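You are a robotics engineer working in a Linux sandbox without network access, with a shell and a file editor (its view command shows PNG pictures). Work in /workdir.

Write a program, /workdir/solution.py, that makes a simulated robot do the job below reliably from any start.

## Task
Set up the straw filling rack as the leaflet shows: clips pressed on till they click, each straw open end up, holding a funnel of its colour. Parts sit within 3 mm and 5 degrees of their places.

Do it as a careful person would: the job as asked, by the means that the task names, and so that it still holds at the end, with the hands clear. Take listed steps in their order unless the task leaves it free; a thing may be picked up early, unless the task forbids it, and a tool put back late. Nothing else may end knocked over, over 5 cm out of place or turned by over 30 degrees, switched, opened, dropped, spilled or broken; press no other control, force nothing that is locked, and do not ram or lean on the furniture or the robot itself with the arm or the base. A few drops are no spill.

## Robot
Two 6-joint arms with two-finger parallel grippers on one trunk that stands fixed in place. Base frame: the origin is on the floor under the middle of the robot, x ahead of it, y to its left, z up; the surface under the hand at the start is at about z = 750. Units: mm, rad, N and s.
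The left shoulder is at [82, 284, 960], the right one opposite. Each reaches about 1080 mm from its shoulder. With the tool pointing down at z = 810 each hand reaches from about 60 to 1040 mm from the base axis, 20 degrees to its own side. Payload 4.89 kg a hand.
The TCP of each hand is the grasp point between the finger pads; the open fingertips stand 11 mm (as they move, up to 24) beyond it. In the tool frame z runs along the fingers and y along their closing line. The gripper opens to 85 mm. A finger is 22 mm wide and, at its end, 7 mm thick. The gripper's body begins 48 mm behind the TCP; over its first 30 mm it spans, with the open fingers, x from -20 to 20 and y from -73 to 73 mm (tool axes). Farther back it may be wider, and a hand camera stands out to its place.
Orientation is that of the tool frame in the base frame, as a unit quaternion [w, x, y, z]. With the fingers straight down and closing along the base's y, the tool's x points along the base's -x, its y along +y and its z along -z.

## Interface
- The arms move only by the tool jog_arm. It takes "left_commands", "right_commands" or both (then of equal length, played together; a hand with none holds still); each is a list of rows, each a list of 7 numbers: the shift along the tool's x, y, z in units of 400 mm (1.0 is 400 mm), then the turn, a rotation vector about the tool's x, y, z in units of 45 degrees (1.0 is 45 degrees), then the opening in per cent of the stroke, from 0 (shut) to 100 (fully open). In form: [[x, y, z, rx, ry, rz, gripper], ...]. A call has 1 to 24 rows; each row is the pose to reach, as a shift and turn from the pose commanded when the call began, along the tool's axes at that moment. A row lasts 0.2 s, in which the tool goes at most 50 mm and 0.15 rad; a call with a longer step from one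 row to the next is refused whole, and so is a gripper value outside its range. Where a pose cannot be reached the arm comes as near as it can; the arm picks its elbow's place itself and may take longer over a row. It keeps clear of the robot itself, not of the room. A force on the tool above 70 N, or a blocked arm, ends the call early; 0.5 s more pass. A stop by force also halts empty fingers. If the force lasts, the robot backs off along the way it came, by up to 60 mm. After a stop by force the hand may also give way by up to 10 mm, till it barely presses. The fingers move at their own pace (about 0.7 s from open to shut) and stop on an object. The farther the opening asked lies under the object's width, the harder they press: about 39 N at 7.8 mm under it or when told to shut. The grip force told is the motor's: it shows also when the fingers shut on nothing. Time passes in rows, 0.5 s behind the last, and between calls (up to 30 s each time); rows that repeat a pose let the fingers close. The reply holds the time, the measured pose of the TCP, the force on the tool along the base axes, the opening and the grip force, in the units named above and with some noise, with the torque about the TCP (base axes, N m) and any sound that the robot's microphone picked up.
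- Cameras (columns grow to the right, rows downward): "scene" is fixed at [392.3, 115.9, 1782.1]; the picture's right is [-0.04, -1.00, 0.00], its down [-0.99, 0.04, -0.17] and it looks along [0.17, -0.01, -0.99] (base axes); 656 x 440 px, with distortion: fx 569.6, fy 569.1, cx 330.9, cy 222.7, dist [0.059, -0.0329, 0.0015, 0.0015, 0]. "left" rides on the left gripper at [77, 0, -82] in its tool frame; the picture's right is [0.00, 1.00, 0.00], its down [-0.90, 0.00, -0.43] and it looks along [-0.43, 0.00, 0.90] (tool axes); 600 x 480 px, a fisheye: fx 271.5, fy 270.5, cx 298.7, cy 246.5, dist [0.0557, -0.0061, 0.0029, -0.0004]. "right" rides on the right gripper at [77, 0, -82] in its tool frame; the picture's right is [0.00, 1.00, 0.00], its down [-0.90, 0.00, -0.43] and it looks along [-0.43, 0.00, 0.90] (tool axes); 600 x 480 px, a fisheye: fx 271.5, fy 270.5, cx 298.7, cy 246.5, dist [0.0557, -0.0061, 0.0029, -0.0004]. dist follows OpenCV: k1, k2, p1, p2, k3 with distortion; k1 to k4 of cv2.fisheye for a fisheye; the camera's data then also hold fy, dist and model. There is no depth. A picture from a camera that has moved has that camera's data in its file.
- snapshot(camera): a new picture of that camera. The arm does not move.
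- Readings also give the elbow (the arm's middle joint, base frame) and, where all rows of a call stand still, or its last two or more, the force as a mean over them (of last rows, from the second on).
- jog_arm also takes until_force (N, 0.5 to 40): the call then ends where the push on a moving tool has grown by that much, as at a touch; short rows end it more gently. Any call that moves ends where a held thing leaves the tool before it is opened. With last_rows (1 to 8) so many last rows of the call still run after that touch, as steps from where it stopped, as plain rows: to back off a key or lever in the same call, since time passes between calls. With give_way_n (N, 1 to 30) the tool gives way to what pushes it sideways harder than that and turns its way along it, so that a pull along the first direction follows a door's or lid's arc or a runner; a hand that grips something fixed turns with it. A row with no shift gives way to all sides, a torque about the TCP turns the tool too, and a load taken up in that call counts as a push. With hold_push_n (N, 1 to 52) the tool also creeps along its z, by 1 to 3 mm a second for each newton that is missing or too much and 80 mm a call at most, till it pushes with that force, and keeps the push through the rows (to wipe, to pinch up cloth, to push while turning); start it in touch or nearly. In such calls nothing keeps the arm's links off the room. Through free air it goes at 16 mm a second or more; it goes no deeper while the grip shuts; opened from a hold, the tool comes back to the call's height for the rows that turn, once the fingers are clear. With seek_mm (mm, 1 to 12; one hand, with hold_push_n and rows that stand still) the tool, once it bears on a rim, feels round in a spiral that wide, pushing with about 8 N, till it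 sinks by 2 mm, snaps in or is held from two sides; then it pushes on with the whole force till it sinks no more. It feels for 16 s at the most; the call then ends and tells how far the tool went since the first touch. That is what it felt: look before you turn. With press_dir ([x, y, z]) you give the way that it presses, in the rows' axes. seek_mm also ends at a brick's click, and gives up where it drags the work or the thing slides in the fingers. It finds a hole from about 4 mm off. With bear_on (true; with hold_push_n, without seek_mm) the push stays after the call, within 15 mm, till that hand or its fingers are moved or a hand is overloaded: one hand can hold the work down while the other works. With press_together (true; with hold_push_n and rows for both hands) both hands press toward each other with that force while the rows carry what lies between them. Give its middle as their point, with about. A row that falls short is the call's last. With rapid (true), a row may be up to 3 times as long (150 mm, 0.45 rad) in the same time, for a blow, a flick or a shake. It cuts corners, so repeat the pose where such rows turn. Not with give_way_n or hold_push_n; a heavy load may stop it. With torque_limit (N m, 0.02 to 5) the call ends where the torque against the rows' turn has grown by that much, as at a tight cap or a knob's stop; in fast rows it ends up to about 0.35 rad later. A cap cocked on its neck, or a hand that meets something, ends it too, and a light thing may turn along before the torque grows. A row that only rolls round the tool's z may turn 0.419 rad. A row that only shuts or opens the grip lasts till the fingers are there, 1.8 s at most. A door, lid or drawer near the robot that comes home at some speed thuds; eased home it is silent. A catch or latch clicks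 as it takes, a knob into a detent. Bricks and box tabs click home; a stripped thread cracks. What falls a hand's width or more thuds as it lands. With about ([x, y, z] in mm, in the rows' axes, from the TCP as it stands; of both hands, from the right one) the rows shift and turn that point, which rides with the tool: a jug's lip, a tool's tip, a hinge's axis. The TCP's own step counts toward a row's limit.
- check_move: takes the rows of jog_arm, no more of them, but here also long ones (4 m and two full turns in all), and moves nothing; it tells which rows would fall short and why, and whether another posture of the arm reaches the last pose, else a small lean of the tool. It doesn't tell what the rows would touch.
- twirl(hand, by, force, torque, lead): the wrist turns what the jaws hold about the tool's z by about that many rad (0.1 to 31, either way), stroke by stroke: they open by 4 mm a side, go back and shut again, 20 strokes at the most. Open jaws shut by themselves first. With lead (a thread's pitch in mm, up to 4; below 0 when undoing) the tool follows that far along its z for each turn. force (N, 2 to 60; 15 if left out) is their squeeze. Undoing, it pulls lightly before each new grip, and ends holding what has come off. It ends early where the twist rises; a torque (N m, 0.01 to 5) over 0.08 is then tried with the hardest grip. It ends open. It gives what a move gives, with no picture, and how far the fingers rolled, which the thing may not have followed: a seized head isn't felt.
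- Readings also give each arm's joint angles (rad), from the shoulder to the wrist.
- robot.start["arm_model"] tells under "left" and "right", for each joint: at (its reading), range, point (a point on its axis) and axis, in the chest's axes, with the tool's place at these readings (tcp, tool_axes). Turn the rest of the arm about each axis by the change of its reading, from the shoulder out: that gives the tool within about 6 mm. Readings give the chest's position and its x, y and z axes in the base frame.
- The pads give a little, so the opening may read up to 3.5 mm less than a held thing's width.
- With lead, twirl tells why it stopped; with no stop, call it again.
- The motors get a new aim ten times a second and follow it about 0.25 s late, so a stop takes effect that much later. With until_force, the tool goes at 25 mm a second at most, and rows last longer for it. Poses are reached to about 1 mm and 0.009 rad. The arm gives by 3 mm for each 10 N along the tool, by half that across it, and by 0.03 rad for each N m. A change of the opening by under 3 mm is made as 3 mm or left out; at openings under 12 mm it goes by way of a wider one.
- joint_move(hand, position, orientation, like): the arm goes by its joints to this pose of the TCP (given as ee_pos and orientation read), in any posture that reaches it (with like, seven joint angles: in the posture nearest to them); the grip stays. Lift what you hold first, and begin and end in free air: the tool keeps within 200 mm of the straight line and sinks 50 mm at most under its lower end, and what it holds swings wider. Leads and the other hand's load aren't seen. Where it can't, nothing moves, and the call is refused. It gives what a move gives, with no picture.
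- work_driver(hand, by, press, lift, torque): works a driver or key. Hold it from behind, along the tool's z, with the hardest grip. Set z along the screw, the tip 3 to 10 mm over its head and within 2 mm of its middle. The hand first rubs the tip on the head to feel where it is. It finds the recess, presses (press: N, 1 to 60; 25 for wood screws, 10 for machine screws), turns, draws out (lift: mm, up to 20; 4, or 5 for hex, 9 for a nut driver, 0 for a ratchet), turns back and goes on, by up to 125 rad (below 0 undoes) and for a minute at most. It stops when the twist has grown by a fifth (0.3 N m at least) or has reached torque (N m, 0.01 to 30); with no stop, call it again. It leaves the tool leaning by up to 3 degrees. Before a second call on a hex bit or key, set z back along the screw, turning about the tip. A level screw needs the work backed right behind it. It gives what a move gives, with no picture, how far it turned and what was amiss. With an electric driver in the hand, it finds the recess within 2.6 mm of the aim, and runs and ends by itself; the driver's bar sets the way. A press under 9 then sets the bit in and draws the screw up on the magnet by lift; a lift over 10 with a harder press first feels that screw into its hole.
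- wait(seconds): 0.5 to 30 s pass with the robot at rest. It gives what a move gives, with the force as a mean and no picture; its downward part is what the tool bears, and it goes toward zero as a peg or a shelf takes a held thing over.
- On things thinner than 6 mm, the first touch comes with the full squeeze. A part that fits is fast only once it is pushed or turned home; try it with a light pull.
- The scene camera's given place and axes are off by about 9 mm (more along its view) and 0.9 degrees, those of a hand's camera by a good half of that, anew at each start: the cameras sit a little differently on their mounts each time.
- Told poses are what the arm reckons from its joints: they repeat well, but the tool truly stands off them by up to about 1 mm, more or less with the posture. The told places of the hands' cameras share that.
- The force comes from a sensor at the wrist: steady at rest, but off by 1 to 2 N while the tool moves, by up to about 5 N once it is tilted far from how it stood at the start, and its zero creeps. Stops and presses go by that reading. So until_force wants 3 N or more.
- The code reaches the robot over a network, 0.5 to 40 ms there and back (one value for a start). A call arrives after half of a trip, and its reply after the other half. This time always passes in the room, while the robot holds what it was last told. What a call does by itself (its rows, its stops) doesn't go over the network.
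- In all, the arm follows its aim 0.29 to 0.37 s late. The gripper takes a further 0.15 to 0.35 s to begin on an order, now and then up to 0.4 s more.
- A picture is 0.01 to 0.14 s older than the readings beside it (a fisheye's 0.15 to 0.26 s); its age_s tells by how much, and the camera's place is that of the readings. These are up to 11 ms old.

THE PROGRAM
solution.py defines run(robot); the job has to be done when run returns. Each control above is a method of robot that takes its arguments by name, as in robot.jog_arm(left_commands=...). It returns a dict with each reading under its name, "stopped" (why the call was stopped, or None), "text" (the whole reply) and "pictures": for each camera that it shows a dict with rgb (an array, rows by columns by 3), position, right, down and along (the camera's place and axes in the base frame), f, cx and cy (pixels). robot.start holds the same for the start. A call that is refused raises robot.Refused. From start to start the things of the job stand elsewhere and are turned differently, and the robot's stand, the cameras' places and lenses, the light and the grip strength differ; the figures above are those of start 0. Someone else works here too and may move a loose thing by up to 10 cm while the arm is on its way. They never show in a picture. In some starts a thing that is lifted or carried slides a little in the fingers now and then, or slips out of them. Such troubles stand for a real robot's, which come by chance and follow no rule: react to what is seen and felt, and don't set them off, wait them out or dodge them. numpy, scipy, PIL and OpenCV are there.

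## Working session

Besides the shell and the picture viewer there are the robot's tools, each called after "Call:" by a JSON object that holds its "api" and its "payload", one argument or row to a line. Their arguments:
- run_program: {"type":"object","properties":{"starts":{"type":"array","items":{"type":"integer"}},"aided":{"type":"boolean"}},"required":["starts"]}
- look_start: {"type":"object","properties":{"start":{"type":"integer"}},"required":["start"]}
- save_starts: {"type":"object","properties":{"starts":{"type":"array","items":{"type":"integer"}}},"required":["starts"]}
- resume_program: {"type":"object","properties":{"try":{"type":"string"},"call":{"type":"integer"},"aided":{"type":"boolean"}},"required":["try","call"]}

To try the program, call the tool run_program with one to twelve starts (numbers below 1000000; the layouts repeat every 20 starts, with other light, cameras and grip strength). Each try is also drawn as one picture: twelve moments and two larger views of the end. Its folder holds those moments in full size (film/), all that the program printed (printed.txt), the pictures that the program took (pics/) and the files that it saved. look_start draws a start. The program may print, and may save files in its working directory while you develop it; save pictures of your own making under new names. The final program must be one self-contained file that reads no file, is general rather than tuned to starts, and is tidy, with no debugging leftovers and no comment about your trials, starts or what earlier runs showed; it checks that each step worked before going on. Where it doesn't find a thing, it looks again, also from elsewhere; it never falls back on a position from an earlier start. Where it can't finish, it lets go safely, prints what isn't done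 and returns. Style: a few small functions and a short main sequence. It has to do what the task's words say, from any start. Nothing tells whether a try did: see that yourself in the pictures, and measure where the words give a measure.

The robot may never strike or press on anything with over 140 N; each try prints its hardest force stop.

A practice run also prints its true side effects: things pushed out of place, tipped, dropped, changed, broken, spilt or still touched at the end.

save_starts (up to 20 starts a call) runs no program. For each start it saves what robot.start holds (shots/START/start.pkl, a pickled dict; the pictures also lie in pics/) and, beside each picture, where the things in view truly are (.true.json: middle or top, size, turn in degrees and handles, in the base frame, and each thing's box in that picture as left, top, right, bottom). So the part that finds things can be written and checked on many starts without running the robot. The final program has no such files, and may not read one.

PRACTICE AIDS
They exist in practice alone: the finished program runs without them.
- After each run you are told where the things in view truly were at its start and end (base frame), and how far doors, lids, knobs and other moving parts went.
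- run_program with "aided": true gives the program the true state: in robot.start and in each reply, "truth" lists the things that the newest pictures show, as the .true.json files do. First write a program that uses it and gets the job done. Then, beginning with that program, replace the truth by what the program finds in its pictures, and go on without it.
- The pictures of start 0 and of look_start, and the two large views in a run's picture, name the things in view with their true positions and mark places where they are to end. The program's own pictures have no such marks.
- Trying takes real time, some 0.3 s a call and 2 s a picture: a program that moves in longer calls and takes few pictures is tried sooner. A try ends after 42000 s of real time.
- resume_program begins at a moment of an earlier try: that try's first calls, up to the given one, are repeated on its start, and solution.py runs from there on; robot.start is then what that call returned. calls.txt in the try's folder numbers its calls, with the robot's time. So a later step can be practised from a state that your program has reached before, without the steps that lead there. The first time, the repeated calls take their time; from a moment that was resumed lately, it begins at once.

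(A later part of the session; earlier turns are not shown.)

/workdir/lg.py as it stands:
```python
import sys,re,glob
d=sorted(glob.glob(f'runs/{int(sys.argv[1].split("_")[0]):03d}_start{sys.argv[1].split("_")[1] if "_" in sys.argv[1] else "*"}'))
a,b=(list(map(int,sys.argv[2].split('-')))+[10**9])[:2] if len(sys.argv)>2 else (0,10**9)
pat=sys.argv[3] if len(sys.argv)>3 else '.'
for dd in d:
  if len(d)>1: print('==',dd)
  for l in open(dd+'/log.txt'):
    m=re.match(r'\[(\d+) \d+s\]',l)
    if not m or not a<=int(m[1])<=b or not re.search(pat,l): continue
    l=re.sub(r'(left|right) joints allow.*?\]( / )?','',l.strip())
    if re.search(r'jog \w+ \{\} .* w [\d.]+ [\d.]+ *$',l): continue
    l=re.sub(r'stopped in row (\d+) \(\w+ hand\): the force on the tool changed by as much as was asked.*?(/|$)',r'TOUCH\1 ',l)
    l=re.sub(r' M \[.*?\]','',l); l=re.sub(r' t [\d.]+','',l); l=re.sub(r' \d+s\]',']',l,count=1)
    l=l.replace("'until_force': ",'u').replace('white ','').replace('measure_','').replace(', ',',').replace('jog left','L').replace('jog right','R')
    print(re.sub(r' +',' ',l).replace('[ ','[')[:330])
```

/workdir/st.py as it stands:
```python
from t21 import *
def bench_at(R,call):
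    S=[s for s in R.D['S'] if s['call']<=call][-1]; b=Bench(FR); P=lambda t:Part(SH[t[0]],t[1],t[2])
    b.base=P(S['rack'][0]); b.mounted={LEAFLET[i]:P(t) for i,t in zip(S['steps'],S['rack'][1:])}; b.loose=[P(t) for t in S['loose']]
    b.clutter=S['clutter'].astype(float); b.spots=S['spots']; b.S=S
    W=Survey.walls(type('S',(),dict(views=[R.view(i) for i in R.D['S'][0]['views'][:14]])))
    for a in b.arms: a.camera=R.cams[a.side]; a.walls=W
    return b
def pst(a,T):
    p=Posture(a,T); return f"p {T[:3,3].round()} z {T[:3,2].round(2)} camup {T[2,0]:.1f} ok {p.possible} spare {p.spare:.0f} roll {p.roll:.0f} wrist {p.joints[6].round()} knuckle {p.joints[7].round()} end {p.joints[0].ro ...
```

View /workdir/runs/024_start58/film.png

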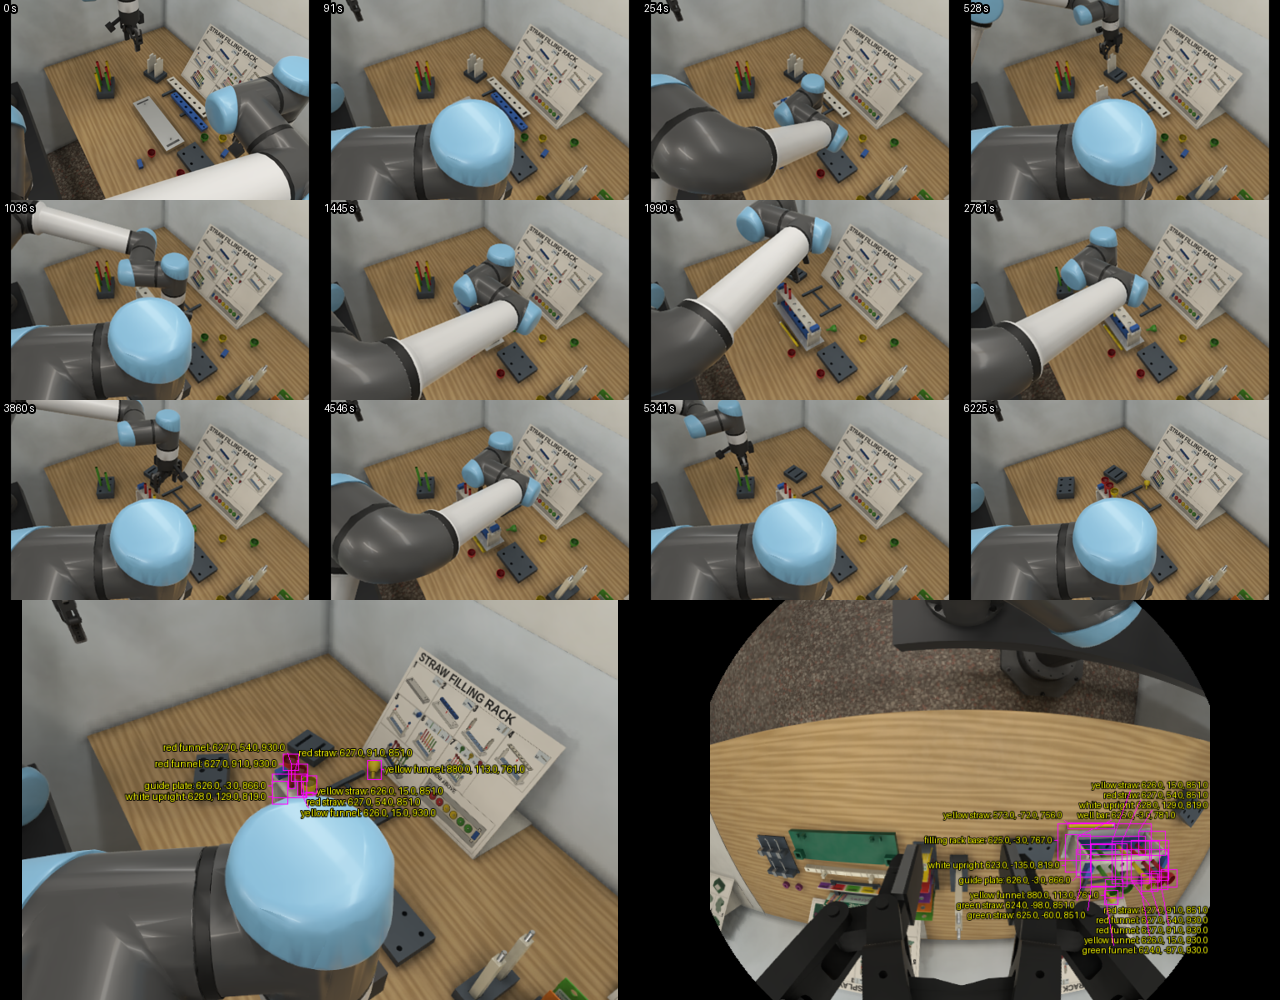

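```bash
cd /workdir && cat src/a_shapes.py
```

```text
"""Sets up the straw filling rack: well bar, uprights, guide plate, clips, straws, funnels.

The hand cameras survey the table and are calibrated on the rack's base. Each part is
found by its colour and shape, and measured by fitting its edges: where it lies, in the
fingers over its place, and once more after it is let go.

Poses are 4 x 4 matrices, lengths are in mm, angles in degrees. A part's frame has its
origin in the middle of its foot, z up and x along the rack, as the part is to end.
"""
from collections import Counter
from dataclasses import dataclass, replace
from functools import lru_cache
from itertools import product

import cv2
import numpy as np
from numpy.linalg import inv, norm
from scipy import ndimage
from scipy.spatial import cKDTree
from scipy.spatial.transform import Rotation

TABLE = 750.0
FULLY_OPEN = 85.0
FINGER_ROOM = 12.0
X, Y, Z = np.eye(3)
UP = Z
RANDOM = np.random.default_rng(0)


# ---------------------------------------------------------------- geometry

def shift(x=0.0, y=0.0, z=0.0):
    pose = np.eye(4)
    pose[:3, 3] = x, y, z
    return pose


def turn(x=0.0, y=0.0, z=0.0):
    """The turn by this rotation vector."""
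    pose = np.eye(4)
    pose[:3, :3] = cv2.Rodrigues(np.radians([float(x), y, z]))[0]
    return pose


def rotvec(pose):
    return Rotation.from_matrix(pose[:3, :3]).as_rotvec(degrees=True)


def frame(axes, origin):
    pose = shift(*origin)
    pose[:3, :3] = Rotation.from_matrix(axes).as_matrix()
    return pose


def apply(pose, points):
    return np.asarray(points) @ pose[:3, :3].T + pose[:3, 3]


def unit(v):
    return v / (norm(v, axis=-1, keepdims=True) + 1e-12)


def dot(a, b):
    return (a * b).sum(-1)


def angle(a, b):
    return np.degrees(np.arctan2(norm(np.cross(a, b)), np.dot(a, b)))


def swing(a, b):
    """The shortest turn that takes direction a to direction b."""
    return turn(*unit(np.cross(a, b) + [1e-9, 0, 0]) * angle(a, b))


def ramp(value, low, high):
    return np.clip((value - low) / (high - low), 0, 1)


def level(origin, along):
    """The level frame whose x points as near to along as it can."""
    return shift(*origin) @ turn(z=np.degrees(np.arctan2(along[1], along[0])))


# ---------------------------------------------------------------- the kit's shapes

def rectangle(length, width, z, x=0.0):
    return np.array([[x + a * length / 2, b * width / 2, z]
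                     for a, b in ((1, -1), (1, 1), (-1, 1), (-1, -1))])


def circle(diameter, z, x=0.0):
    a = np.linspace(0, 2 * np.pi, 32, endpoint=False)
    return np.c_[x + np.cos(a) * diameter / 2, np.sin(a) * diameter / 2, np.full(32, z)]


def strung(start, end, face, other):
    """Samples along an edge: point, direction and the normals of its two faces."""
    length = norm(end - start)
    count = 1 if length < 4 else max(6, int(length / 3))
    inset = min(length / 2, 1.2) / length
    return [(start + (end - start) * t, unit(end - start), face, other)
            for t in np.linspace(inset, 1 - inset, count)]


class Solid:
    """The convex body between a lower and an upper outline."""

    def __init__(self, lower, upper):
        self.corners = np.r_[lower, upper]
        sides = unit(np.cross(lower - np.roll(lower, 1, 0), upper - lower))
        self.normals = np.r_[sides, [UP, -UP]]
        self.offsets = dot(self.normals, np.r_[lower, upper[:1], lower[:1]])
        self.rim, self.edges = [], []
        for i, side in enumerate(sides):
            self.rim += strung(upper[i - 1], upper[i], UP, side)
            self.edges += strung(lower[i - 1], lower[i], -UP, side)
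            self.edges += strung(lower[i - 1], upper[i - 1], sides[i - 1], side)

    def distance(self, points):
        return (points @ self.normals.T - self.offsets).max(-1)

    def entry(self, eye, points):
        """Where the rays from eye enter the body: 1 at the points, inf for a miss."""
        slope = (points - eye) @ self.normals.T + 1e-9
        t = (self.offsets - self.normals @ eye) / slope
        near, far = np.where(slope < 0, t, 0).max(1), np.where(slope > 0, t, np.inf).min(1)
        return np.where(near < far, near, np.inf)


def block(length, width, low, high):
    return Solid(rectangle(length, width, low), rectangle(length, width, high))


def turned(*profile):
    """The solids of a round body, from its diameters and their heights."""
    return [Solid(circle(*a), circle(*b)) for a, b in zip(profile, profile[1:])]


def filled(solids, step, near=-np.inf, far=0.01):
    """Grid points whose distance from the solids lies between near and far."""
    corners = np.concatenate([s.corners for s in solids])
    axes = [np.linspace(a, b, int((b - a) / step) + 2)
            for a, b in zip(corners.min(0) - 0.99 * far, corners.max(0) + 0.99 * far)]
    points = np.stack(np.meshgrid(*axes), -1).reshape(-1, 3)
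    distance = np.min([s.distance(points) for s in solids], 0)
    return points[(distance > near) & (distance < far)]


class Shape:
    """A kind of part.

    holes: outlines of its openings, which face up or, at z = 0, down.
    rests: the turns in which it may lie about, the handiest first.
    flips: the turns about its middle after which only the marks tell a difference.
    marks: (a light point, a dark point near it, the way that both face).
    grips: (closing axis, width, pinch points, how far the fingertips reach past them).
    travel: how far it slides into its place.
    """

    def __init__(self, name, solids, holes=(), rests=(), flips=(), marks=(), grips=(), travel=0, bevel=0, flat=False):
        self.name, self.solids, self.marks = name, solids, np.array(marks)
        self.grips, self.travel, self.bevel = grips, travel, bevel
        self.round = len(solids[0].corners) > 8
        self.corners = np.concatenate([s.corners for s in solids])
        self.height = self.corners[:, 2].max()
        self.middle = UP * (self.corners[:, 2].min() + self.height) / 2
        self.feet = np.outer((-1, 1), X * 125) if self.corners[:, 0].max() > 100 else np.zeros((1, 3))
        self.rests = [np.eye(4), *rests]
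        self.flips = [shift(*self.middle) @ flip @ shift(*-self.middle) for flip in (np.eye(4), *flips)]
        self.spins = [turn(z=a) for a in range(0, 360, 15 if self.round else 180)]
        outer = [e for s in solids for e in s.rim + ([] if flat else s.edges)
                 if self.round or min(other.distance(e[0] + 0.2 * (e[2] - e[3])) for other in solids) > 0]
        inner = [e for h in holes for a, b in zip(h, np.roll(h, -1, 0))
                 for e in strung(a, b, UP if a[2] else -UP, unit(np.cross(UP, b - a)))]
        self.edges = np.array(outer + inner)
        self.on_hole = np.arange(len(self.edges)) >= len(outer)
        self.skin = filled(solids, 1.5, near=-1.5)


WELLS = np.arange(-95.0, 96.0, 38.0)
POSTS = (-132.0, 132.0)

BASE = Shape("base", [block(300, 90, 0, 22)], [rectangle(9.8, 61.8, 22, x) for x in POSTS], flat=True)
BAR = Shape("well bar", [block(244, 32, 0, 18)],
            [circle(13.4, 18, x) for x in WELLS] + [circle(7.4, 18, x) for x in (-112, 112)],
            rests=[turn(y=90), turn(x=90)], flips=[turn(x=180)], travel=12,
            marks=[((x + 19, 0, 18), (x, 0, 18), Z) for x in WELLS[:-1]],
            grips=[(Y, 32, [(x, 0, 11) for x in (0, -30, 30, -105, 105)], (8, 2, -2)),
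                   (Z, 18, [(x, 0, 9) for x in (0, -105, 105)], (4, -4, -11))])
UPRIGHT = Shape("upright", [block(8, 60, 0, 106), block(8, 24, 106, 126)],
                rests=[turn(y=90), turn(x=90)], travel=16, bevel=1.1,
                grips=[(Y, 60, [(0, 0, 92), (0, 0, 53), (0, 0, 15)], (8, 0, -4, -7)),
                       (X, 8, [(0, 0, 108), (0, 0, 53), (0, 0, 15)], (12, -12))])
PLATE = Shape("guide plate", [block(296, 44, 0, 8)],
              [circle(13.4, 8, x) for x in WELLS] + [rectangle(9.4, 25.4, 8, x) for x in POSTS],
              travel=20, flat=True, grips=[(Y, 44, [(x, 0, 4) for x in (0, -35, 35)], (3, 1, -1))])
CLIP = Shape("clip", [block(18.4, 34.4, 0, 17.6)], [rectangle(9.4, 25.4, 0)],
             rests=[turn(x=90)], flips=[turn(y=a) for a in (90, 270, 180)], travel=12, bevel=1.1,
             marks=[((x, 15 * side, 0), (x, 9 * side, 0), -Z) for x, side in product((-2, 0, 2), (-1, 1))],
             grips=[(axis, width, [(0, 0, 9)], (5, 0, -3)) for axis, width in ((X, 18.4), (Y, 34.4), (Z, 17.6))])
STRAW = Shape("straw", turned((12, 10), (12, 150)), [circle(10.4, 150)],          # over a white plug
              rests=[turn(y=90)], flips=[turn(y=180)], travel=94,
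              marks=[((0, 0, 5), (0, 0, 155), side) for side in (X, Y, -X, -Y)],
              grips=[(Y, 12, [(0, 0, z) for z in (135, 115, 80, 50, 20)], (12, 3, 0, -2))])
FUNNEL = Shape("funnel", turned((8, 0), (8, 16), (32, 32), (32, 44)), [circle(29.6, 44)],
               rests=[turn(y=a) for a in (70, 95, 180)], travel=17,
               grips=[(Y, 32, [(0, 0, 38)], (7, 2)), (Y, 8, [(0, 0, 4)], (6, 2))])


@dataclass(eq=False)
class Part:
    shape: Shape
    colour: str
    pose: np.ndarray

    def __str__(self):
        return f"{self.colour} {self.shape.name}"

    @property
    def middle(self):
        return apply(self.pose, self.shape.middle)

    @property
    def top(self):
        return apply(self.pose, Z * self.shape.height)

    @property
    def stands(self):
        return angle(self.pose[:3, 2], UP) < 12

    def entry(self, eye, points):
        back = inv(self.pose)
        return np.min([s.entry(apply(back, eye), apply(back, points)) for s in self.shape.solids], 0)


# ---------------------------------------------------------------- the gripper's shape

def fingertip(opening):
    """How far the fingertips stand beyond the TCP."""
    return np.sqrt(57.0 ** 2 - (opening / 2 - 5.5) ** 2) - 32.5


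def gripper(opening):
    """The solids of fingers, links, body and camera, in the tool's frame."""
    def level(length, inner, outer, z):
        return rectangle(length, abs(outer - inner), z) + Y * (inner + outer) / 2

    pad, tip = opening / 2, fingertip(opening)
    solids = []
    for s in (1, -1):
        levels = [level(40, s * 5, s * 66, -85), level(39, s * (pad + 1), s * (pad + 32), tip - 50),
                  level(28, s * (pad + 1), s * (pad + 27), tip - 40),
                  level(22, s * pad, s * (pad + 12), tip - 35), level(22, s * pad, s * (pad + 7), tip)]
        solids += [Solid(a, b) for a, b in zip(levels, levels[1:])]
    return solids + [Solid(rectangle(60, 80, -85), rectangle(40, 50, -48)), *turned((86, -190), (86, -85)),
                     Solid(rectangle(80, 44, -135, 65), rectangle(44, 44, -74, 82))]


@lru_cache(None)
def gripper_points(opening):
    solids = gripper(opening)
    edges = np.array([edge[0] for solid in solids for edge in solid.rim + solid.edges])
    return np.r_[edges[edges[:, 2] > -30], edges[edges[:, 2] <= -30][::5], np.concatenate([s.corners for s in solids])]
```

```bash
cd /workdir && python3 lg.py 24_58 840-1880 "until_force': 6|fell short|short" | cut -c1-260; cat t27.py; cat dv.py
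```

```text
[899] L {u6} [558.1,43.3,786.5] F [2.3,0.2,3.0] w 0.0 32.9
[900] L {u6} [558.2,42.9,786.2] F [1.7,-0.8,-0.6] w 0.0 32.8 TOUCH3 
[968] MISHAP the right arm fell short of its aim
[1033] L {u6} [554.4,63.2,783.3] F [3.4,0.1,-0.8] w 0.0 31.9
[1034] L {u6} [553.0,8.3,779.9] F [2.8,0.1,-1.0] w 0.0 31.9
[1035] L {u6} [553.2,3.1,779.9] F [3.6,0.9,-0.3] w 0.0 32.1
[1107] R {u6} [537.5,19.8,787.7] F [0.8,0.3,0.3] w 0.0 34.3
[1108] R {u6} [557.0,-31.0,784.9] F [1.0,0.8,0.5] w 0.0 34.4
[1109] R {u6} [559.5,-36.4,785.0] F [0.8,0.0,0.2] w 0.0 34.8
[1240] R {u6} [515.1,11.5,783.2] F [0.9,1.7,-0.7] w 0.0 31.3
[1241] R {u6} [547.7,-32.2,780.5] F [0.8,1.3,-0.9] w 0.0 31.4
[1242] R {u6} [550.5,-36.8,780.3] F [0.4,1.5,-1.5] w 0.0 31.6
[1374] R {u6} [552.2,34.4,783.9] F [1.1,1.7,-0.1] w 0.0 32.3
[1375] R {u6} [555.6,-19.5,781.2] F [1.2,3.0,0.6] w 0.0 32.0
[1376] R {u6} [556.1,-24.8,781.2] F [0.3,3.2,1.8] w 0.0 31.9
[1445] L {u6} [518.7,-13.4,785.8] F [2.6,-0.1,0.2] w 0.0 32.6
[1446] L {u6} [550.2,-57.2,782.2] F [2.4,-0.4,-0.4] w 0.0 32.4
[1447] L {u6} [553.4,-61.5,782.6] F [2.8,0.2,-0.7] w 0.0 32.9
[1514] R {u6} [536.3,17.5,783.0] F [1.4,2.2,0.3] w 0.0 30.9
[1515] R {u6} [550.9,-34.8,780.0] F [1.6,1.8,-0.1] w 0.0 31.2
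[1516] R {u6} [553.3,-40.0,779.9] F [1.3,2.2,-0.4] w 0.0 31.5
[1586] L {u6} [527.3,4.2,785.6] F [3.1,-1.1,-0.2] w 0.0 31.7
[1587] L {u6} [550.8,-44.5,782.8] F [3.2,-0.2,-1.4] w 0.0 31.7
[1588] L {u6} [553.9,-49.7,782.7] F [3.5,-0.6,-0.7] w 0.0 31.6
[1657] R {u6} [540.8,17.6,785.1] F [0.4,1.0,-0.4] w 0.0 32.2
[1658] R {u6} [556.3,-34.7,782.3] F [0.5,0.7,-0.5] w 0.0 32.7
[1659] R {u6} [558.1,-39.4,782.9] F [0.1,0.8,0.6] w 0.0 32.2
[1727] L {u6} [540.2,13.9,786.8] F [2.6,0.0,-0.6] w 0.0 33.2
[1728] L {u6} [554.9,-37.9,783.4] F [2.2,0.2,-0.6] w 0.0 33.2
[1729] L {u6} [556.7,-43.0,783.3] F [2.5,0.2,-1.6] w 0.0 33.2
[1800] R {u6} [531.4,14.7,783.5] F [0.3,0.8,-1.2] w 0.0 34.5
[1801] R {u6} [552.2,-35.2,780.6] F [0.3,0.9,-1.1] w 0.0 34.2
[1802] R {u6} [554.9,-40.8,780.6] F [-0.1,1.4,-1.0] w 0.0 34.9
[1871] L {u6} [542.0,1.8,784.7] F [3.0,-1.3,-0.5] w 0.0 34.9
[1872] L {u6} [556.2,-50.3,782.5] F [2.1,-0.1,1.2] w 0.0 34.1
[1873] L {u6} [556.8,-53.8,783.2] F [1.9,-1.1,0.5] w 0.0 34.7 TOUCH3 
from st import *
R=Run(sys.argv[1]); b=bench_at(R,int(sys.argv[2])); xy=list(map(float,sys.argv[3:5]))
P=np.r_[xy,770]; vs=sorted(b.S['views'],key=lambda i:norm(R.V[i]['tool'][:2,3]-xy))[:3]; ims=[]
for i in vs:
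    v=R.view(i); im=draw(v,b.loose,b.parts,s=3,crop=False)[::-1,::-1]; u=(v.project(P)*3).astype(int); ims.append(np.pad(im,((200,200),(200,200),(0,0)))[u[1]:u[1]+400,u[0]:u[0]+400][::-1,::-1])
H=np.zeros((100,100)); q=b.obstacles(None).data; q=q[np.argsort(q[:,2])]; k=((q[:,:2]-xy)/4+50).astype(int); m=((k>=0)&(k<100)).all(1); H[tuple(k[m].T)]=q[m,2]-750
ims.append(cv2.resize(cv2.applyColorMap(np.clip(np.sqrt(np.maximum(H,0))*16,0,255).astype(np.uint8),cv2.COLORMAP_TURBO),None,fx=4,fy=4,interpolation=0)[::-1,::-1]); sheet(ims,W=1700)
import pickle,sys,glob
exec(''.join(open(f'/workdir/src/{n}.py').read() for n in ('a_shapes','b_vision','c_arm','d_bench','e_job')))
np.set_printoptions(precision=2,suppress=True,linewidth=170)
SH={s.name:s for s in (BASE,BAR,PLATE,UPRIGHT,CLIP,STRAW,FUNNEL)}
class Run:
    def __init__(s,name):
        n,_,st=name.partition('_'); s.dir=glob.glob(f'/workdir/runs/{int(n):03d}_start{st or "*"}')[0]
        s.D=pickle.load(open(s.dir+'/dev.pkl','rb')); s.cams={}; s.F=s.D['F']; s.V=s.D['V']+sum((pickle.load(open(f,'rb')) for f in sorted(glob.glob(s.dir+'/views*.pkl'))),[])
        for k,(e,w) in s.D['cams'].items(): c=s.cams[k]=Camera(); c.error,c.wood=e,w
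    def view(s,i,blank=False):
        d=s.V[i]; v=View({**d['pic'],'rgb':cv2.imdecode(d['pic']['rgb'],1)},s.cams[d['side']],d['tool'],d['w'])
        return v.without(Part(SH[d['held'][0]],*d['held'][1:])) if blank and d['held'] else v
    def fit(s,j):
        f=s.F[j]; return Part(SH[f['shape']],f['colour'],f['pose']),[s.view(i,'hold' not in f['who']) for i in f['views']],[Part(SH[n],c,T) for n,c,T in f['others']],f
def desc(p): return f"{p.colour} {p.shape.name} {p.middle.round(2)} yaw {np.degrees(np.arctan2(p.pose[1,0],p.pose[0,0])):.2f} tilt {angle(p.pose[:3,2],UP):.2f}"
def draw(view,parts,others=(),s=3,crop=True,pad=20,marks=True):
    im=cv2.resize(view.lens['rgb'][...,::-1],None,fx=s,fy=s,interpolation=cv2.INTER_CUBIC); U=[]
    cs,_=cv2.findContours((cv2.resize(view.clear,None,fx=s,fy=s)>127).astype(np.uint8),cv2.RETR_LIST,1)
    if marks: cv2.drawContours(im,cs,-1,(255,255,0),1)
    for p in parts:
        o=[x for x in others if x is not p]
        u=view.project(visible_edges(p,view,o)[0]); U.append(view.project(apply(p.pose,p.shape.skin[::9])))
        for col,uu in (((255,0,255),u),((0,255,0),find_edges(p,view,o,1.5)[2])) if marks else ():
            for a in uu: cv2.circle(im,tuple(((a+.5)*s-.5).round().astype(int).tolist()),1,col,-1)
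    if crop:
        U=np.concatenate(U); a=(np.clip(U.min(0)-pad,0,[560,440])*s).astype(int); b=(np.clip(U.max(0)+pad,40,600)*s).astype(int); im=im[a[1]:b[1],a[0]:b[0]]
    return np.ascontiguousarray(im[::-1,::-1])
def sheet(ims,name='/workdir/v/a.png',W=1600):
    rows=[[]]
    for i in ims:
        if rows[-1] and sum(j.shape[1]+3 for j in rows[-1])+i.shape[1]>W: rows.append([])
        rows[-1].append(i)
    rows=[np.hstack([np.pad(i,((0,3+max(j.shape[0] for j in r)-i.shape[0]),(0,3),(0,0))) for i in r]) for r in rows]
    w=max(r.shape[1] for r in rows); cv2.imwrite(name,np.vstack([np.pad(r,((0,0),(0,w-r.shape[1]),(0,0))) for r in rows]))
if __name__=='__main__':
    R=Run(sys.argv[1]); sc=float(sys.argv[2]); ims=[]
    for a in sys.argv[3:]:
        if a[0]=='v': ims.append(draw(R.view(int(a[1:])),[],s=sc,crop=False,marks=False)); continue
        p,vs,o,f=R.fit(int(a.strip('r'))); ims+=[draw(v,[p],o,s=sc,marks='r' not in a) for v in vs]
    sheet(ims)
```

```bash
cd /workdir && cat st.py t46.py; python3 lg.py 24_60 40-260 'STOCK (white guide|blue well)|PLAN|MISHAP|until_force.: 6' | cut -c1-200
```

```text
from t21 import *
def bench_at(R,call):
    S=[s for s in R.D['S'] if s['call']<=call][-1]; b=Bench(FR); P=lambda t:Part(SH[t[0]],t[1],t[2])
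    b.base=P(S['rack'][0]); b.mounted={LEAFLET[i]:P(t) for i,t in zip(S['steps'],S['rack'][1:])}; b.loose=[P(t) for t in S['loose']]
    b.clutter=S['clutter'].astype(float); b.spots=S['spots']; b.S=S
    W=Survey.walls(type('S',(),dict(views=[R.view(i) for i in R.D['S'][0]['views'][:14]])))
    for a in b.arms: a.camera=R.cams[a.side]; a.walls=W
    return b
def pst(a,T):
    p=Posture(a,T); return f"p {T[:3,3].round()} z {T[:3,2].round(2)} camup {T[2,0]:.1f} ok {p.possible} spare {p.spare:.0f} roll {p.roll:.0f} wrist {p.joints[6].round()} knuckle {p.joints[7].round()} end {p.joints[0].round()}"
# offline: full stock with the new survey, and the plans for every step
from st import *
import time
ims=[]
for n in sys.argv[1:]:
    R=Run(n); S=R.D['S'][0]; b=bench_at(R,S['call']); old=b.loose; t=time.time()
    b.take_stock([R.view(j) for j in S['views']]); out=[]
    worst=max(min(norm(p.middle-q.middle) for q in old if q.shape is p.shape) for p in b.loose); print(n,len(b.loose),'worst %.1f'%worst,b.arms[0].walls,'%.0fs'%(time.time()-t))
    for p in b.loose:
        q=min((q for q in old if q.shape is p.shape),key=lambda q:norm(p.middle-q.middle))
        if norm(p.middle-q.middle)>2 or not p.stands and len(p.shape.flips)<2: print('    ',desc(p),'|',desc(q))
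    H=np.zeros((236,341)); idx=((b.clutter[:,:2]-AREA[0])/4+.5).astype(int); np.maximum.at(H,tuple(idx.T),b.clutter[:,2]-750)
    im=cv2.applyColorMap(np.clip(H*.85,0,255).astype(np.uint8),cv2.COLORMAP_TURBO)
    for p in b.parts: im[tuple(((apply(p.pose,p.shape.skin)[:,:2]-AREA[0])/4+.5).astype(int).T)]=255
    for q in b.free_spots(b.loose[2]): cv2.circle(im,tuple(int(a) for a in ((q[:2]-AREA[0])/4)[::-1]),3,(255,0,255),-1)
    ims.append(im[::-1,::-1])
    for step in LEAFLET:
        seats=spun(step.shape,b.seat(step)[0]); pl=[(choose(b,p,seats,b.obstacles(p)),p) for p in b.loose if p.shape is step.shape and p.colour==step.colour]
        p,part=min(pl,key=lambda a:a[0].cost); out.append('%s%.1f'%(step.shape.name.split()[-1][0],p.cost))
        b.loose.remove(part); part.pose=b.seat(step)[0]; b.mounted[step]=part
    print('  ',' '.join(out),flush=True)
sheet(ims,name=f'v/a{sys.argv[1]}.png',W=1400)
[51] STOCK guide plate [734.41 97.07 767.23] yaw 96.97 tilt 0.02 1.0
[51] STOCK blue well bar [642.68 106.76 772.38] yaw 93.19 tilt 0.01 0.96
[75] PLAN left blue well bar [642.85 106.74 772.13] yaw 93.19 tilt 0.01 cost 2.54 w 32 tip [0. 0. 3.] lean 0 tilts [0,0]
[114] PLAN left upright [666.44 328.26 819.64] yaw -126.45 tilt 0.03 cost 0.52 w 60 tip [0. 0. 84.] lean 0 tilts [0,0]
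[147] PLAN left upright [696.31 368.15 819.38] yaw -126.86 tilt 0.01 cost 0.60 w 60 tip [0. 0. 84.] lean 0 tilts [0,0]
[178] L {u6} [711.5,-64.0,799.0] F [-0.3,-0.6,1.3] w 0.0 27.0
[179] L {u6} [717.3,-9.9,795.9] F [-0.2,-0.4,0.9] w 0.0 26.8
[180] L {u6} [717.6,-4.1,796.0] F [-0.4,-0.5,1.1] w 0.0 26.7
[181] MISHAP the guide plate had to be pushed into the open
[225] STOCK guide plate [735.29 98.28 766.84] yaw -82.70 tilt 0.02 0.99
[243] PLAN left guide plate [735.29 98.28 766.84] yaw -82.70 tilt 0.02 cost 4.43 w 44 tip [0. 0. 5.] lean 12 tilts [12,12]
[256] MISHAP the guide plate slipped out of the fingers
```

```bash
cd /workdir && cat src/b_vision.py
```

```text
# ---------------------------------------------------------------- pictures

COLOURS = ("white", "blue", "red", "yellow", "green", "wood")
TINTS = {"blue": (0.58, 1, 2.2), "red": (3.0, 1, 1.35), "yellow": (0.97, 1, 0.27), "green": (0.46, 1, 0.47)}
GAMMA = 2.2
LIGHT = np.linspace(0, 1, 256, dtype=np.float32) ** GAMMA
WIDE_SEARCH = (9, 5, 2.5, 1.5)
AREA = np.array([[200.0, -640.0], [1140.0, 720.0]])


def cells(step, beyond=0.0):
    """The points of the table's working area, as a grid."""
    x, y = np.meshgrid(*[np.arange(a - beyond, b + beyond, step) for a, b in AREA.T], indexing="ij")
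    return np.stack([x, y, np.full_like(x, TABLE)], -1).astype(np.float32)


def sample(image, pixels, how=cv2.INTER_LINEAR):
    """The image's values at these pixels; bytes count from 0 to 1."""
    values = cv2.remap(image, pixels.astype(np.float32), None, how)
    return values / np.float32(255) if image.dtype == np.uint8 else values


class Camera:
    """What is learnt of a hand camera: how it sits on its mount, and how it shows the wood."""

    def __init__(self):
        self.error, self.wood = np.eye(4), None


class View:
    """A picture of a hand camera, with its pixels sorted by colour."""

    def __init__(self, picture, camera, tool, opening):
        self.lens, self.camera, self.tool, self.opening = picture, camera, tool, opening
        self.rgb = np.ascontiguousarray(picture["rgb"], np.uint8)
        self.told = frame(np.c_[picture["right"], picture["down"], picture["along"]], picture["position"])
        self.mask_gripper()
        self.colours = self.sort_colours()

    @property
    def pose(self):
        return self.told @ self.camera.error

    def project(self, points):
        q = apply(inv(self.pose).astype(points.dtype), points)
        radius = np.hypot(q[..., 0], q[..., 1]) + 1e-6
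        theta = np.minimum(np.arctan2(radius, q[..., 2]), 1.7)
        k1, k2, k3, k4 = map(float, self.lens["dist"][:4])
        t2 = theta * theta
        scale = theta * (1 + t2 * (k1 + t2 * (k2 + t2 * (k3 + t2 * k4)))) / radius
        return np.stack([self.lens["f"] * scale * q[..., 0] + self.lens["cx"] - 0.5,
                         self.lens["fy"] * scale * q[..., 1] + self.lens["cy"] - 0.5], -1)

    def mask_gripper(self):
        """Marks the pixels that show the room: inside the lens's circle and off the gripper."""
        mask = np.zeros(self.rgb.shape[:2], np.uint8)
        cv2.circle(mask, (int(self.lens["cx"]), int(self.lens["cy"])), int(1.17 * self.lens["f"]), 255, -1)
        for solid in gripper(self.opening)[:-2]:
            outline = self.project(apply(self.tool, np.array([e[0] for e in solid.rim + solid.edges])))
            cv2.fillConvexPoly(mask, cv2.convexHull(outline.round().astype(np.int32)), 0)
        self.clear = cv2.erode(mask, np.ones((5, 5)), borderValue=0)

    def without(self, part):
        """This view with the held part, if there is one, blanked out."""
        if part:
            outline = cv2.convexHull(self.project(apply(part.pose, part.shape.skin[::5])).round().astype(np.int32))
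            covered = cv2.dilate(cv2.fillConvexPoly(np.zeros_like(self.clear), outline, 1), np.ones((13, 13))) > 0
            for image in (self.clear, *self.colours.values()):
                image[covered] = 0
        return self

    def sort_colours(self):
        """How well each pixel suits each colour, judged against the colour of the table."""
        log = np.log(cv2.GaussianBlur(self.rgb.astype(np.float32), (0, 0), 0.7) + 4)
        if self.camera.wood is None:
            table = log[(self.clear > 0) & (log[..., 0] > log[..., 2] + 0.3) & (log[..., 1] > 4)]
            self.camera.wood = np.median(table - table[:, 1:2], 0) + np.median(table[:, 1])
        r, g, b = np.moveaxis(log - self.camera.wood, -1, 0)
        u, v = r - g, b - g
        wood = (abs(u + 0.4 * v) < 0.07) & (v > -0.25) & (v < 0.11) & (g > -1.0)
        light = g - np.median(g[wood & (self.clear > 0)]) if wood.mean() > 0.05 else g
        maps = (ramp(v, 0.08, 0.16) * ramp(v, 0.6, 0.5) * ramp(abs(u + 0.15), 0.3, 0.2) * ramp(light, -0.3, -0.1),
                ramp(v - u, 0.75, 0.95) * ramp(v, 0.4, 0.5), ramp(u, 0.15, 0.45) * ramp(v, -0.25, -0.1),
                ramp(v, -0.2, -0.45) * ramp(abs(u), 0.3, 0.2), ramp(u, -0.22, -0.42) * ramp(v, 0.08, -0.17), wood)
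        return {name: (m * self.clear).astype(np.uint8) for name, m in zip(COLOURS, maps)}


# ---------------------------------------------------------------- measuring by edges

def visible_edges(part, view, others):
    """The edge samples of part that view should show: points, directions, ways out, on the outline?"""
    shape, eye = part.shape, view.pose[:3, 3]
    point, along, one, two = np.moveaxis(shape.edges @ part.pose[:3, :3].T, 1, 0)
    point = point + part.pose[:3, 3]
    ray = unit(eye - point)
    facing = np.c_[dot(one, ray), dot(two, ray)]
    crease = facing.min(1) > 0
    swap = np.where(crease, two[:, 2] > one[:, 2] + 0.3, facing[:, 0] <= 0) & ~shape.on_hole
    out = unit(np.cross(along, ray))
    out *= np.sign(dot(out, np.where(swap[:, None], one, two)))[:, None]
    worn = point + shape.bevel * ~shape.on_hole[:, None] * (np.where(crease[:, None], unit(one + two), out) - one - two)
    if part.colour == "white":
        keep = np.where(swap, facing[:, 1], facing[:, 0]) > 0.15
    else:
        keep = np.where(crease, (facing.min(1) > 0.3) & (not shape.round), facing.max(1) > 0)
    keep = np.where(shape.on_hole, (facing[:, 0] > 0.3) & ~(crease & shape.round), keep)
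    keep &= sample(view.clear, view.project(point)[None])[0] > 0.9
    if point[:, 2].min() < TABLE + 28 and point[:, 2].max() > TABLE + 100:
        keep &= point[:, 2] > TABLE + 36                    # a tall part's foot sits in something
    point, worn, along, out, hole = point[keep], worn[keep], along[keep], out[keep], shape.on_hole[keep]
    if not len(point):
        return point, along, out, hole
    outline = np.isinf(part.entry(eye, point + 0.4 * out))
    keep = (part.entry(eye, point + 0.1 * out) > 0.995) & (outline | hole | (not shape.round))
    for other in others:
        for side in (-1.0, 1.5):
            keep &= other.entry(eye, point + side * out) > 0.99
    return worn[keep], along[keep], out[keep], outline[keep]


def find_edges(part, view, others, reach):
    """Searches across the part's edges, reach pixels each way.

    Gives the edges' points, their normals in the picture and the pixels where they
    were found, and the normals of all the edge samples that should be in view.
    """
    point, along, out, outline = visible_edges(part, view, others)
    if not len(point):
        return point, *np.zeros((3, 0, 2))
    pixel = view.project(point)
    tangent = unit(view.project(point + 0.1 * along) - pixel)
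    normal = tangent[:, ::-1] * [1, -1]
    normal *= np.sign(dot(normal, view.project(point + 0.1 * out) - pixel))[:, None]
    steps = np.arange(-reach - 2, reach + 2.1, 0.5)
    line = pixel[:, None] + steps[:, None] * normal[:, None]
    image = cv2.LUT(view.rgb, LIGHT)
    light = np.mean([sample(image, line + k * tangent[:, None], cv2.INTER_CUBIC) for k in (-1, 0, 1)], 0)
    slope = ndimage.gaussian_filter1d(light, 1.4, axis=1, order=1, mode="nearest")
    if part.colour in TINTS:
        tint = unit((np.exp(view.camera.wood) * TINTS[part.colour]) ** GAMMA)
        glossy = part.shape.round & (abs(along @ part.pose[:3, 2]) > 0.5)
        ignored = np.where(glossy[:, None], unit(np.ones(3)), tint)[:, None]          # glare or shading
        slope -= 0.9 * (dot(slope, ignored) * outline[:, None])[..., None] * ignored
    strength = norm(slope, axis=2)
    deep, within, beyond = (sample(view.colours[part.colour], line[:, 4:-4] + k * normal[:, None]) for k in (-4, -2, 2))
    inside, outside = np.max([deep * part.shape.round, within, beyond * ~outline[:, None]], 0), beyond * outline[:, None]
    before, peak, after = strength[:, 3:-5], strength[:, 4:-4], strength[:, 5:-3]
    contrast = 230 * peak / (abs(light[:, 4:-4]).mean(2) + 0.005) ** 0.55
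    merit = (contrast * (contrast > 3.5) * (peak >= before) * (peak > after) * inside * (inside > 0.25)
             * (1 - 0.6 * outside) * np.exp(-(steps[4:-4] / reach) ** 2)
             * (sample(view.clear, line)[:, 4:-4] > 0.9))
    best = np.arange(len(point)), merit.argmax(1)
    a, b, c = before[best], peak[best], after[best]
    offset = steps[4:-4][best[1]] + 0.25 * (c - a) / np.maximum(2 * b - a - c, 1e-9)
    found = merit[best] > 0
    return point[found], normal[found], (pixel + offset[:, None] * normal)[found], normal


def crosswise_share(part, view):
    """The share of part's edges that match view, counting those that run across the picture."""
    point, normal, found, expected = find_edges(part, view, (), 2.5)
    matching = abs(dot(found - view.project(point), normal)) < 1.7
    return (normal[matching, 1] ** 2).sum() / max((expected[:, 1] ** 2).sum(), 3)


def motion_rows(pivot, points, gradient):
    """How the edges move in the picture with shifts and turns in the frame pivot."""
    local = gradient @ pivot[:3, :3]
    return np.c_[local, np.radians(np.cross(apply(inv(pivot), points), local))]


def small_move(six):
    return shift(*six[:3]) @ turn(*six[3:6])


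def fit(part, views, slack, others=(), pivot=None, reaches=(5, 2.5, 1.5), camera=None):
    """Moves part till its edges match the views; gives the share of edges that do.

    slack tells how far it may be off: three shifts and three turns, in the frame pivot
    (level and in the part's middle if left out). With camera, that is calibrated too.
    """
    pivot = shift(*part.middle) if pivot is None else pivot
    others = [o for o in others if o is not part]
    start, mount = part.pose, camera.error if camera else None
    stiffness = np.diag(1 / np.r_[slack, 0.1, [5, 5, 5, 1, 1, 1] if camera else []] ** 2)
    idle = part.shape.round * start[:3, 2] @ pivot[:3, :3]
    x, share = np.zeros(len(stiffness)), 0.0
    for reach in reaches:
        back = inv(part.pose)
        edges = [find_edges(part, view, others, reach) for view in views]
        for scale in (0.6, 0.4, 0.25, 0.25):
            rows, errors = [], []
            for view, (point, normal, found, _) in zip(views, edges):
                point = apply(part.pose @ back, point)
                pixel = view.project(point)
                gradient = np.stack([dot(view.project(point + 0.1 * e) - pixel, normal) * 10 for e in (X, Y, Z)], 1)
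                rows.append(np.c_[motion_rows(pivot, point, gradient), np.ones(len(point)),
                                  -motion_rows(view.pose, point, gradient)][:, :len(x)])
                errors.append(dot(found - pixel, normal) - x[6])
            rows, errors = np.concatenate(rows), np.concatenate(errors)
            rows[:, 3:6] -= np.outer(rows[:, 3:6] @ idle, idle)
            weighted = rows.T * min(2, 100 * len(views) / (len(rows) + 1)) / (1 + (errors / (scale * reach)) ** 2)
            x += np.linalg.solve(weighted @ rows + stiffness, weighted @ errors - stiffness @ x)
            part.pose = pivot @ small_move(x) @ inv(pivot) @ start
            if camera:
                camera.error = mount @ small_move(x[7:])
        share = (abs(errors) < 0.9).sum() / max(sum(len(e[3]) for e in edges), 20)
    return share


def measure(part, views, others):
    """Fits a part that rests on something, as standing straight if the views allow it."""
    others, loosely = [o for o in others if o is not part], (3, 3, 3, 5, 5, 5)
    if part.shape is STRAW:                                 # its sides match wherever its ends are
        trials = [replace(part, pose=part.pose @ shift(z=z)) for z in range(-21, 22, 7)]
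        part.pose = max(trials, key=lambda trial: fit(trial, views, loosely, others, reaches=WIDE_SEARCH)).pose
    straight = replace(part, pose=level(part.middle, part.pose[:3, 0]) @ shift(*-part.shape.middle))
    as_straight = fit(straight, views, (3, 3, 2, 0.1, 0.1, 5), others, reaches=WIDE_SEARCH) if part.stands else -1
    share = fit(part, views, loosely, others, reaches=WIDE_SEARCH)
    if as_straight > share - 0.1:
        share, part.pose = as_straight, straight.pose
    return share


def mark_contrast(part, views, others):
    """How clearly the views show part's marks. Marks out of sight are likelier than missing ones, most of all underneath."""
    light, dark, facing = np.moveaxis(part.shape.marks @ part.pose[:3, :3].T, 1, 0)
    points, contrasts = np.stack([light, dark]) + part.pose[:3, 3], []
    for view in views:
        eye, pixels = view.pose[:3, 3], view.project(points)
        seen = (dot(facing, unit(eye - points[1])) > 0.3) & (sample(view.clear, pixels).min(0) > 0.9)
        for other in others:
            seen &= other.entry(eye, points[1]) > 0.99
        blue = np.log(sample(view.rgb, pixels)[..., 2] + 0.03)
        contrasts += list((blue[0] - blue[1])[seen])
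    return np.percentile(contrasts, 70) if contrasts else 0.15 - 0.02 * facing[:, 2].mean()


# ---------------------------------------------------------------- finding things

class Survey:
    """What the views together show at each point of the space over the table."""

    STEP = 4.0
    LEVELS = np.arange(2.0, 240.0, STEP)
    LEANING = [turn(*axis * a) for axis in (X, Y) for a in (30, 60, 120, 150)]

    def __init__(self, views):
        self.views = views
        table = cells(self.STEP)
        self.origin = table[0, 0] + UP * self.LEVELS[0]
        stacks = [np.dstack([*(v.colours[c] for c in COLOURS), v.clear]) for v in views]
        self.votes = np.empty((*table.shape[:2], len(self.LEVELS), len(COLOURS) + 1), np.float16)
        for i, z in enumerate(self.LEVELS):
            self.votes[:, :, i] = sum(sample(stack, v.project(table + np.float32(UP * z))) for v, stack in zip(views, stacks))
        self.wood, self.seen = (self.votes[..., i].astype(np.float32) for i in (-2, -1))
        free = self.wood > np.clip(0.2 * self.seen, 0.6, 1.6)
        self.heights = np.where(free.any(2), free.argmax(2), len(self.LEVELS)) * self.STEP
        hidden = np.pad(ndimage.median_filter(~free[..., 0], 7), 40, "edge")
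        backdrop = ndimage.maximum_filter(ndimage.minimum_filter(hidden, 61), (61, 65))          # hides a wide area
        self.in_the_open = ~backdrop[40:-40, 40:-40]

    def presence(self, colour, known=()):
        """1 where all views show this colour, 0 where some look through to the table, -1 off the table."""
        share = self.votes[..., COLOURS.index(colour)] / np.maximum(self.seen, 2.5)
        if colour == "white":                               # walls and leaflet are white too
            share = share ** 2.5 * (self.LEVELS < np.maximum(self.heights[..., None] + 26, 90))
        for part in known:
            if part.colour == colour:
                index = (apply(part.pose, part.shape.skin) - self.origin) / self.STEP + 0.5
                for below in range(5):
                    share[tuple(np.clip(index - UP * below, 0, np.array(share.shape) - 1).astype(int).T)] = 0
        return np.where(self.in_the_open[..., None], share * np.exp(-0.6 * self.wood), -1)

    def guesses(self, shape, presence, rest, count):
        """Rough poses, with their merits, in which shape covers its colour and has little of it around."""
        seeds = self.origin + np.argwhere(presence > 0.35) * self.STEP
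        if not len(seeds):
            return []
        presence = np.pad(presence, 1, constant_values=-1)
        presence[:, :, 0] = presence[:, :, 1] * 0.5
        core = RANDOM.permutation(filled(shape.solids, 2, far=-1))[:120] - shape.middle
        halo = RANDOM.permutation(filled(shape.solids, 3, near=4, far=8))[:400]
        away = unit(halo - shape.skin[[norm(shape.skin - p, axis=1).argmin() for p in halo]])
        halo, corners = halo - shape.middle, shape.corners - shape.middle

        def read(points, axes, centres):
            index = ((points @ axes.transpose(0, 2, 1) + (centres - self.origin)[:, None]) / self.STEP + 1.5).astype(int)
            return presence[tuple(np.moveaxis(np.clip(index, 0, np.array(presence.shape) - 1), -1, 0))]

        def merit(axes, centres, points=400):
            gap = centres[:, 2] + (axes[:, 2] @ corners.T).min(1) - TABLE
            sideways = abs(axes[:, 2] @ away[:points].T) < 0.6
            around = dot(abs(read(halo[:points], axes, centres)), sideways) / (sideways.sum(1) + 0.1)
            unlikely = 0.4 * ramp(gap, 6, 30) + ramp(gap, -2, -30) + 0.4 * norm(axes[:, 2] - rest[2, :3], axis=1)
            return read(core[:points], axes, centres).mean(1) - around - unlikely

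        odds = np.where(abs(seeds[:, 2] + apply(rest, corners)[:, 2].min() - TABLE - 7) < 11, 1, 0.03)
        total = min(40 * len(seeds), 80000)
        centres = RANDOM.choice(seeds, total, p=odds / odds.sum())
        axes = Rotation.from_euler("z", RANDOM.uniform(0, 2 * np.pi, (total, 1))).as_matrix() @ rest[:3, :3]
        rough = [merit(axes[i:i + 5000], centres[i:i + 5000], 30) for i in range(0, total, 5000)]
        best = spread(centres, np.concatenate(rough), 25 * count)
        axes, centres = axes[best], centres[best]
        merits = merit(axes, centres)
        for size in np.geomspace(7, 1, 120):
            twist = RANDOM.normal(0, min(size / norm(corners, axis=1).max(), 0.1), centres.shape) * [0.5, 0.5, 1]
            tried = Rotation.from_rotvec(twist).as_matrix() @ axes, centres + RANDOM.normal(0, size * 0.7, centres.shape)
            new = merit(*tried)
            better = new > merits
            axes[better], centres[better], merits[better] = tried[0][better], tried[1][better], new[better]
        return [(merits[i], frame(axes[i], centres[i]) @ shift(*-shape.middle))
                for i in spread(centres, merits, count) if merits[i] > 0.1]

    def nearest(self, point):
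        """The views that show point from closest by."""
        showing = [v for v in self.views if sample(v.clear, v.project(point)[None, None])[0, 0] > 0.9]
        return sorted(showing, key=lambda v: norm(v.pose[:3, 3] - point))[:7]

    def matches(self, shape, colour, rests, known):
        """Parts near these rests that suit the views: how well in all, by their edges alone, and the part."""
        presence = self.presence(colour, known)
        for rest in rests:
            for merit, pose in self.guesses(shape, presence, rest, 16 if colour == "white" else 6):
                part = Part(shape, colour, pose)
                views = self.nearest(part.middle)
                share = fit(part, views, (5, 5, 5, 10, 10, 10), known, reaches=(8, 6, 4, 2.5, 1.5)) if len(views) > 1 else 0
                remote = ramp(norm(part.middle - known[0].middle), 450, 750) if known else 0
                rating = 1.5 * share + merit - 0.5 * remote
                if share > 0.4 and rating > 1.1:
                    yield rating, share, part

    def find(self, shape, colour, count, known=()):
        """Up to count parts of this kind, other than the known ones and best near the first of those."""
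        matches = []
        for rests in (shape.rests, self.LEANING):
            matches, shares = [*matches, *self.matches(shape, colour, rests, known)], {}
            for _, share, part in sorted(matches, key=lambda match: -match[0]):
                if len(shares) < count and not any(overlap(part, other) for other in (*known, *shares)):
                    shares[part] = share
            if len(shares) == count and all(share > (0.65 if part.stands else 0.85) for part, share in shares.items()):
                break
        for part in shares:
            measure(part, self.nearest(part.middle), known)
        return list(shares)

    def walls(self):
        """How far the table's top reaches ahead, to the left and to the right: walls may stand there."""
        grid = cells(8.0, beyond=400)
        wood = sum(sample(view.colours["wood"], view.project(grid)) for view in self.views)
        x, y, _ = grid[ndimage.binary_opening(wood > 1.5, iterations=3)].T
        return np.array([x.max(), y.max(), -y.min()])

    def spots(self):
        """Points of the table that lie well away from its edges."""
        inland = ndimage.distance_transform_edt(np.pad(self.in_the_open, 1))[1:-1, 1:-1] * self.STEP > 110
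        return cells(self.STEP)[::5, ::5][inland[::5, ::5]]

    def clutter(self, parts):
        """Points on all that stands on the table besides these parts, and on the leaning boards and walls behind."""
        taken = np.zeros(self.heights.shape, bool)
        for part in parts:
            index = (apply(part.pose, part.shape.skin) - self.origin)[:, :2] / self.STEP + 0.5
            taken[tuple(np.clip(index, 0, np.array(taken.shape) - 1).astype(int).T)] = True
        boards = np.minimum(280, 12 + ndimage.distance_transform_edt(~self.in_the_open, sampling=(2 * self.STEP, 280)))
        heights = np.where(self.in_the_open, self.heights * (ndimage.distance_transform_edt(~taken) >= 3), boards)
        front, *_, back = np.flatnonzero(self.in_the_open.mean(1) > 0.1)
        heights[:front + 4], heights[back + 1:] = 0, 280
        solid = np.arange(2, 300, self.STEP) < heights[..., None]
        return self.origin + np.argwhere(solid & ~ndimage.binary_erosion(solid, border_value=1)) * self.STEP


def spread(centres, merits, count, apart=14):
    """The indices of the best centres that lie apart."""
    merits, chosen = merits.copy(), []
    while len(chosen) < count and merits.max() > -np.inf:
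        chosen.append(merits.argmax())
        merits[norm(centres - centres[chosen[-1]], axis=1) < apart] = -np.inf
    return chosen


def overlap(part, other):
    """Do the two take up the same space?"""
    points = apply(inv(other.pose) @ part.pose, part.shape.skin[::7])
    return (np.min([s.distance(points) for s in other.shape.solids], 0) < 1).mean() > 0.3
```

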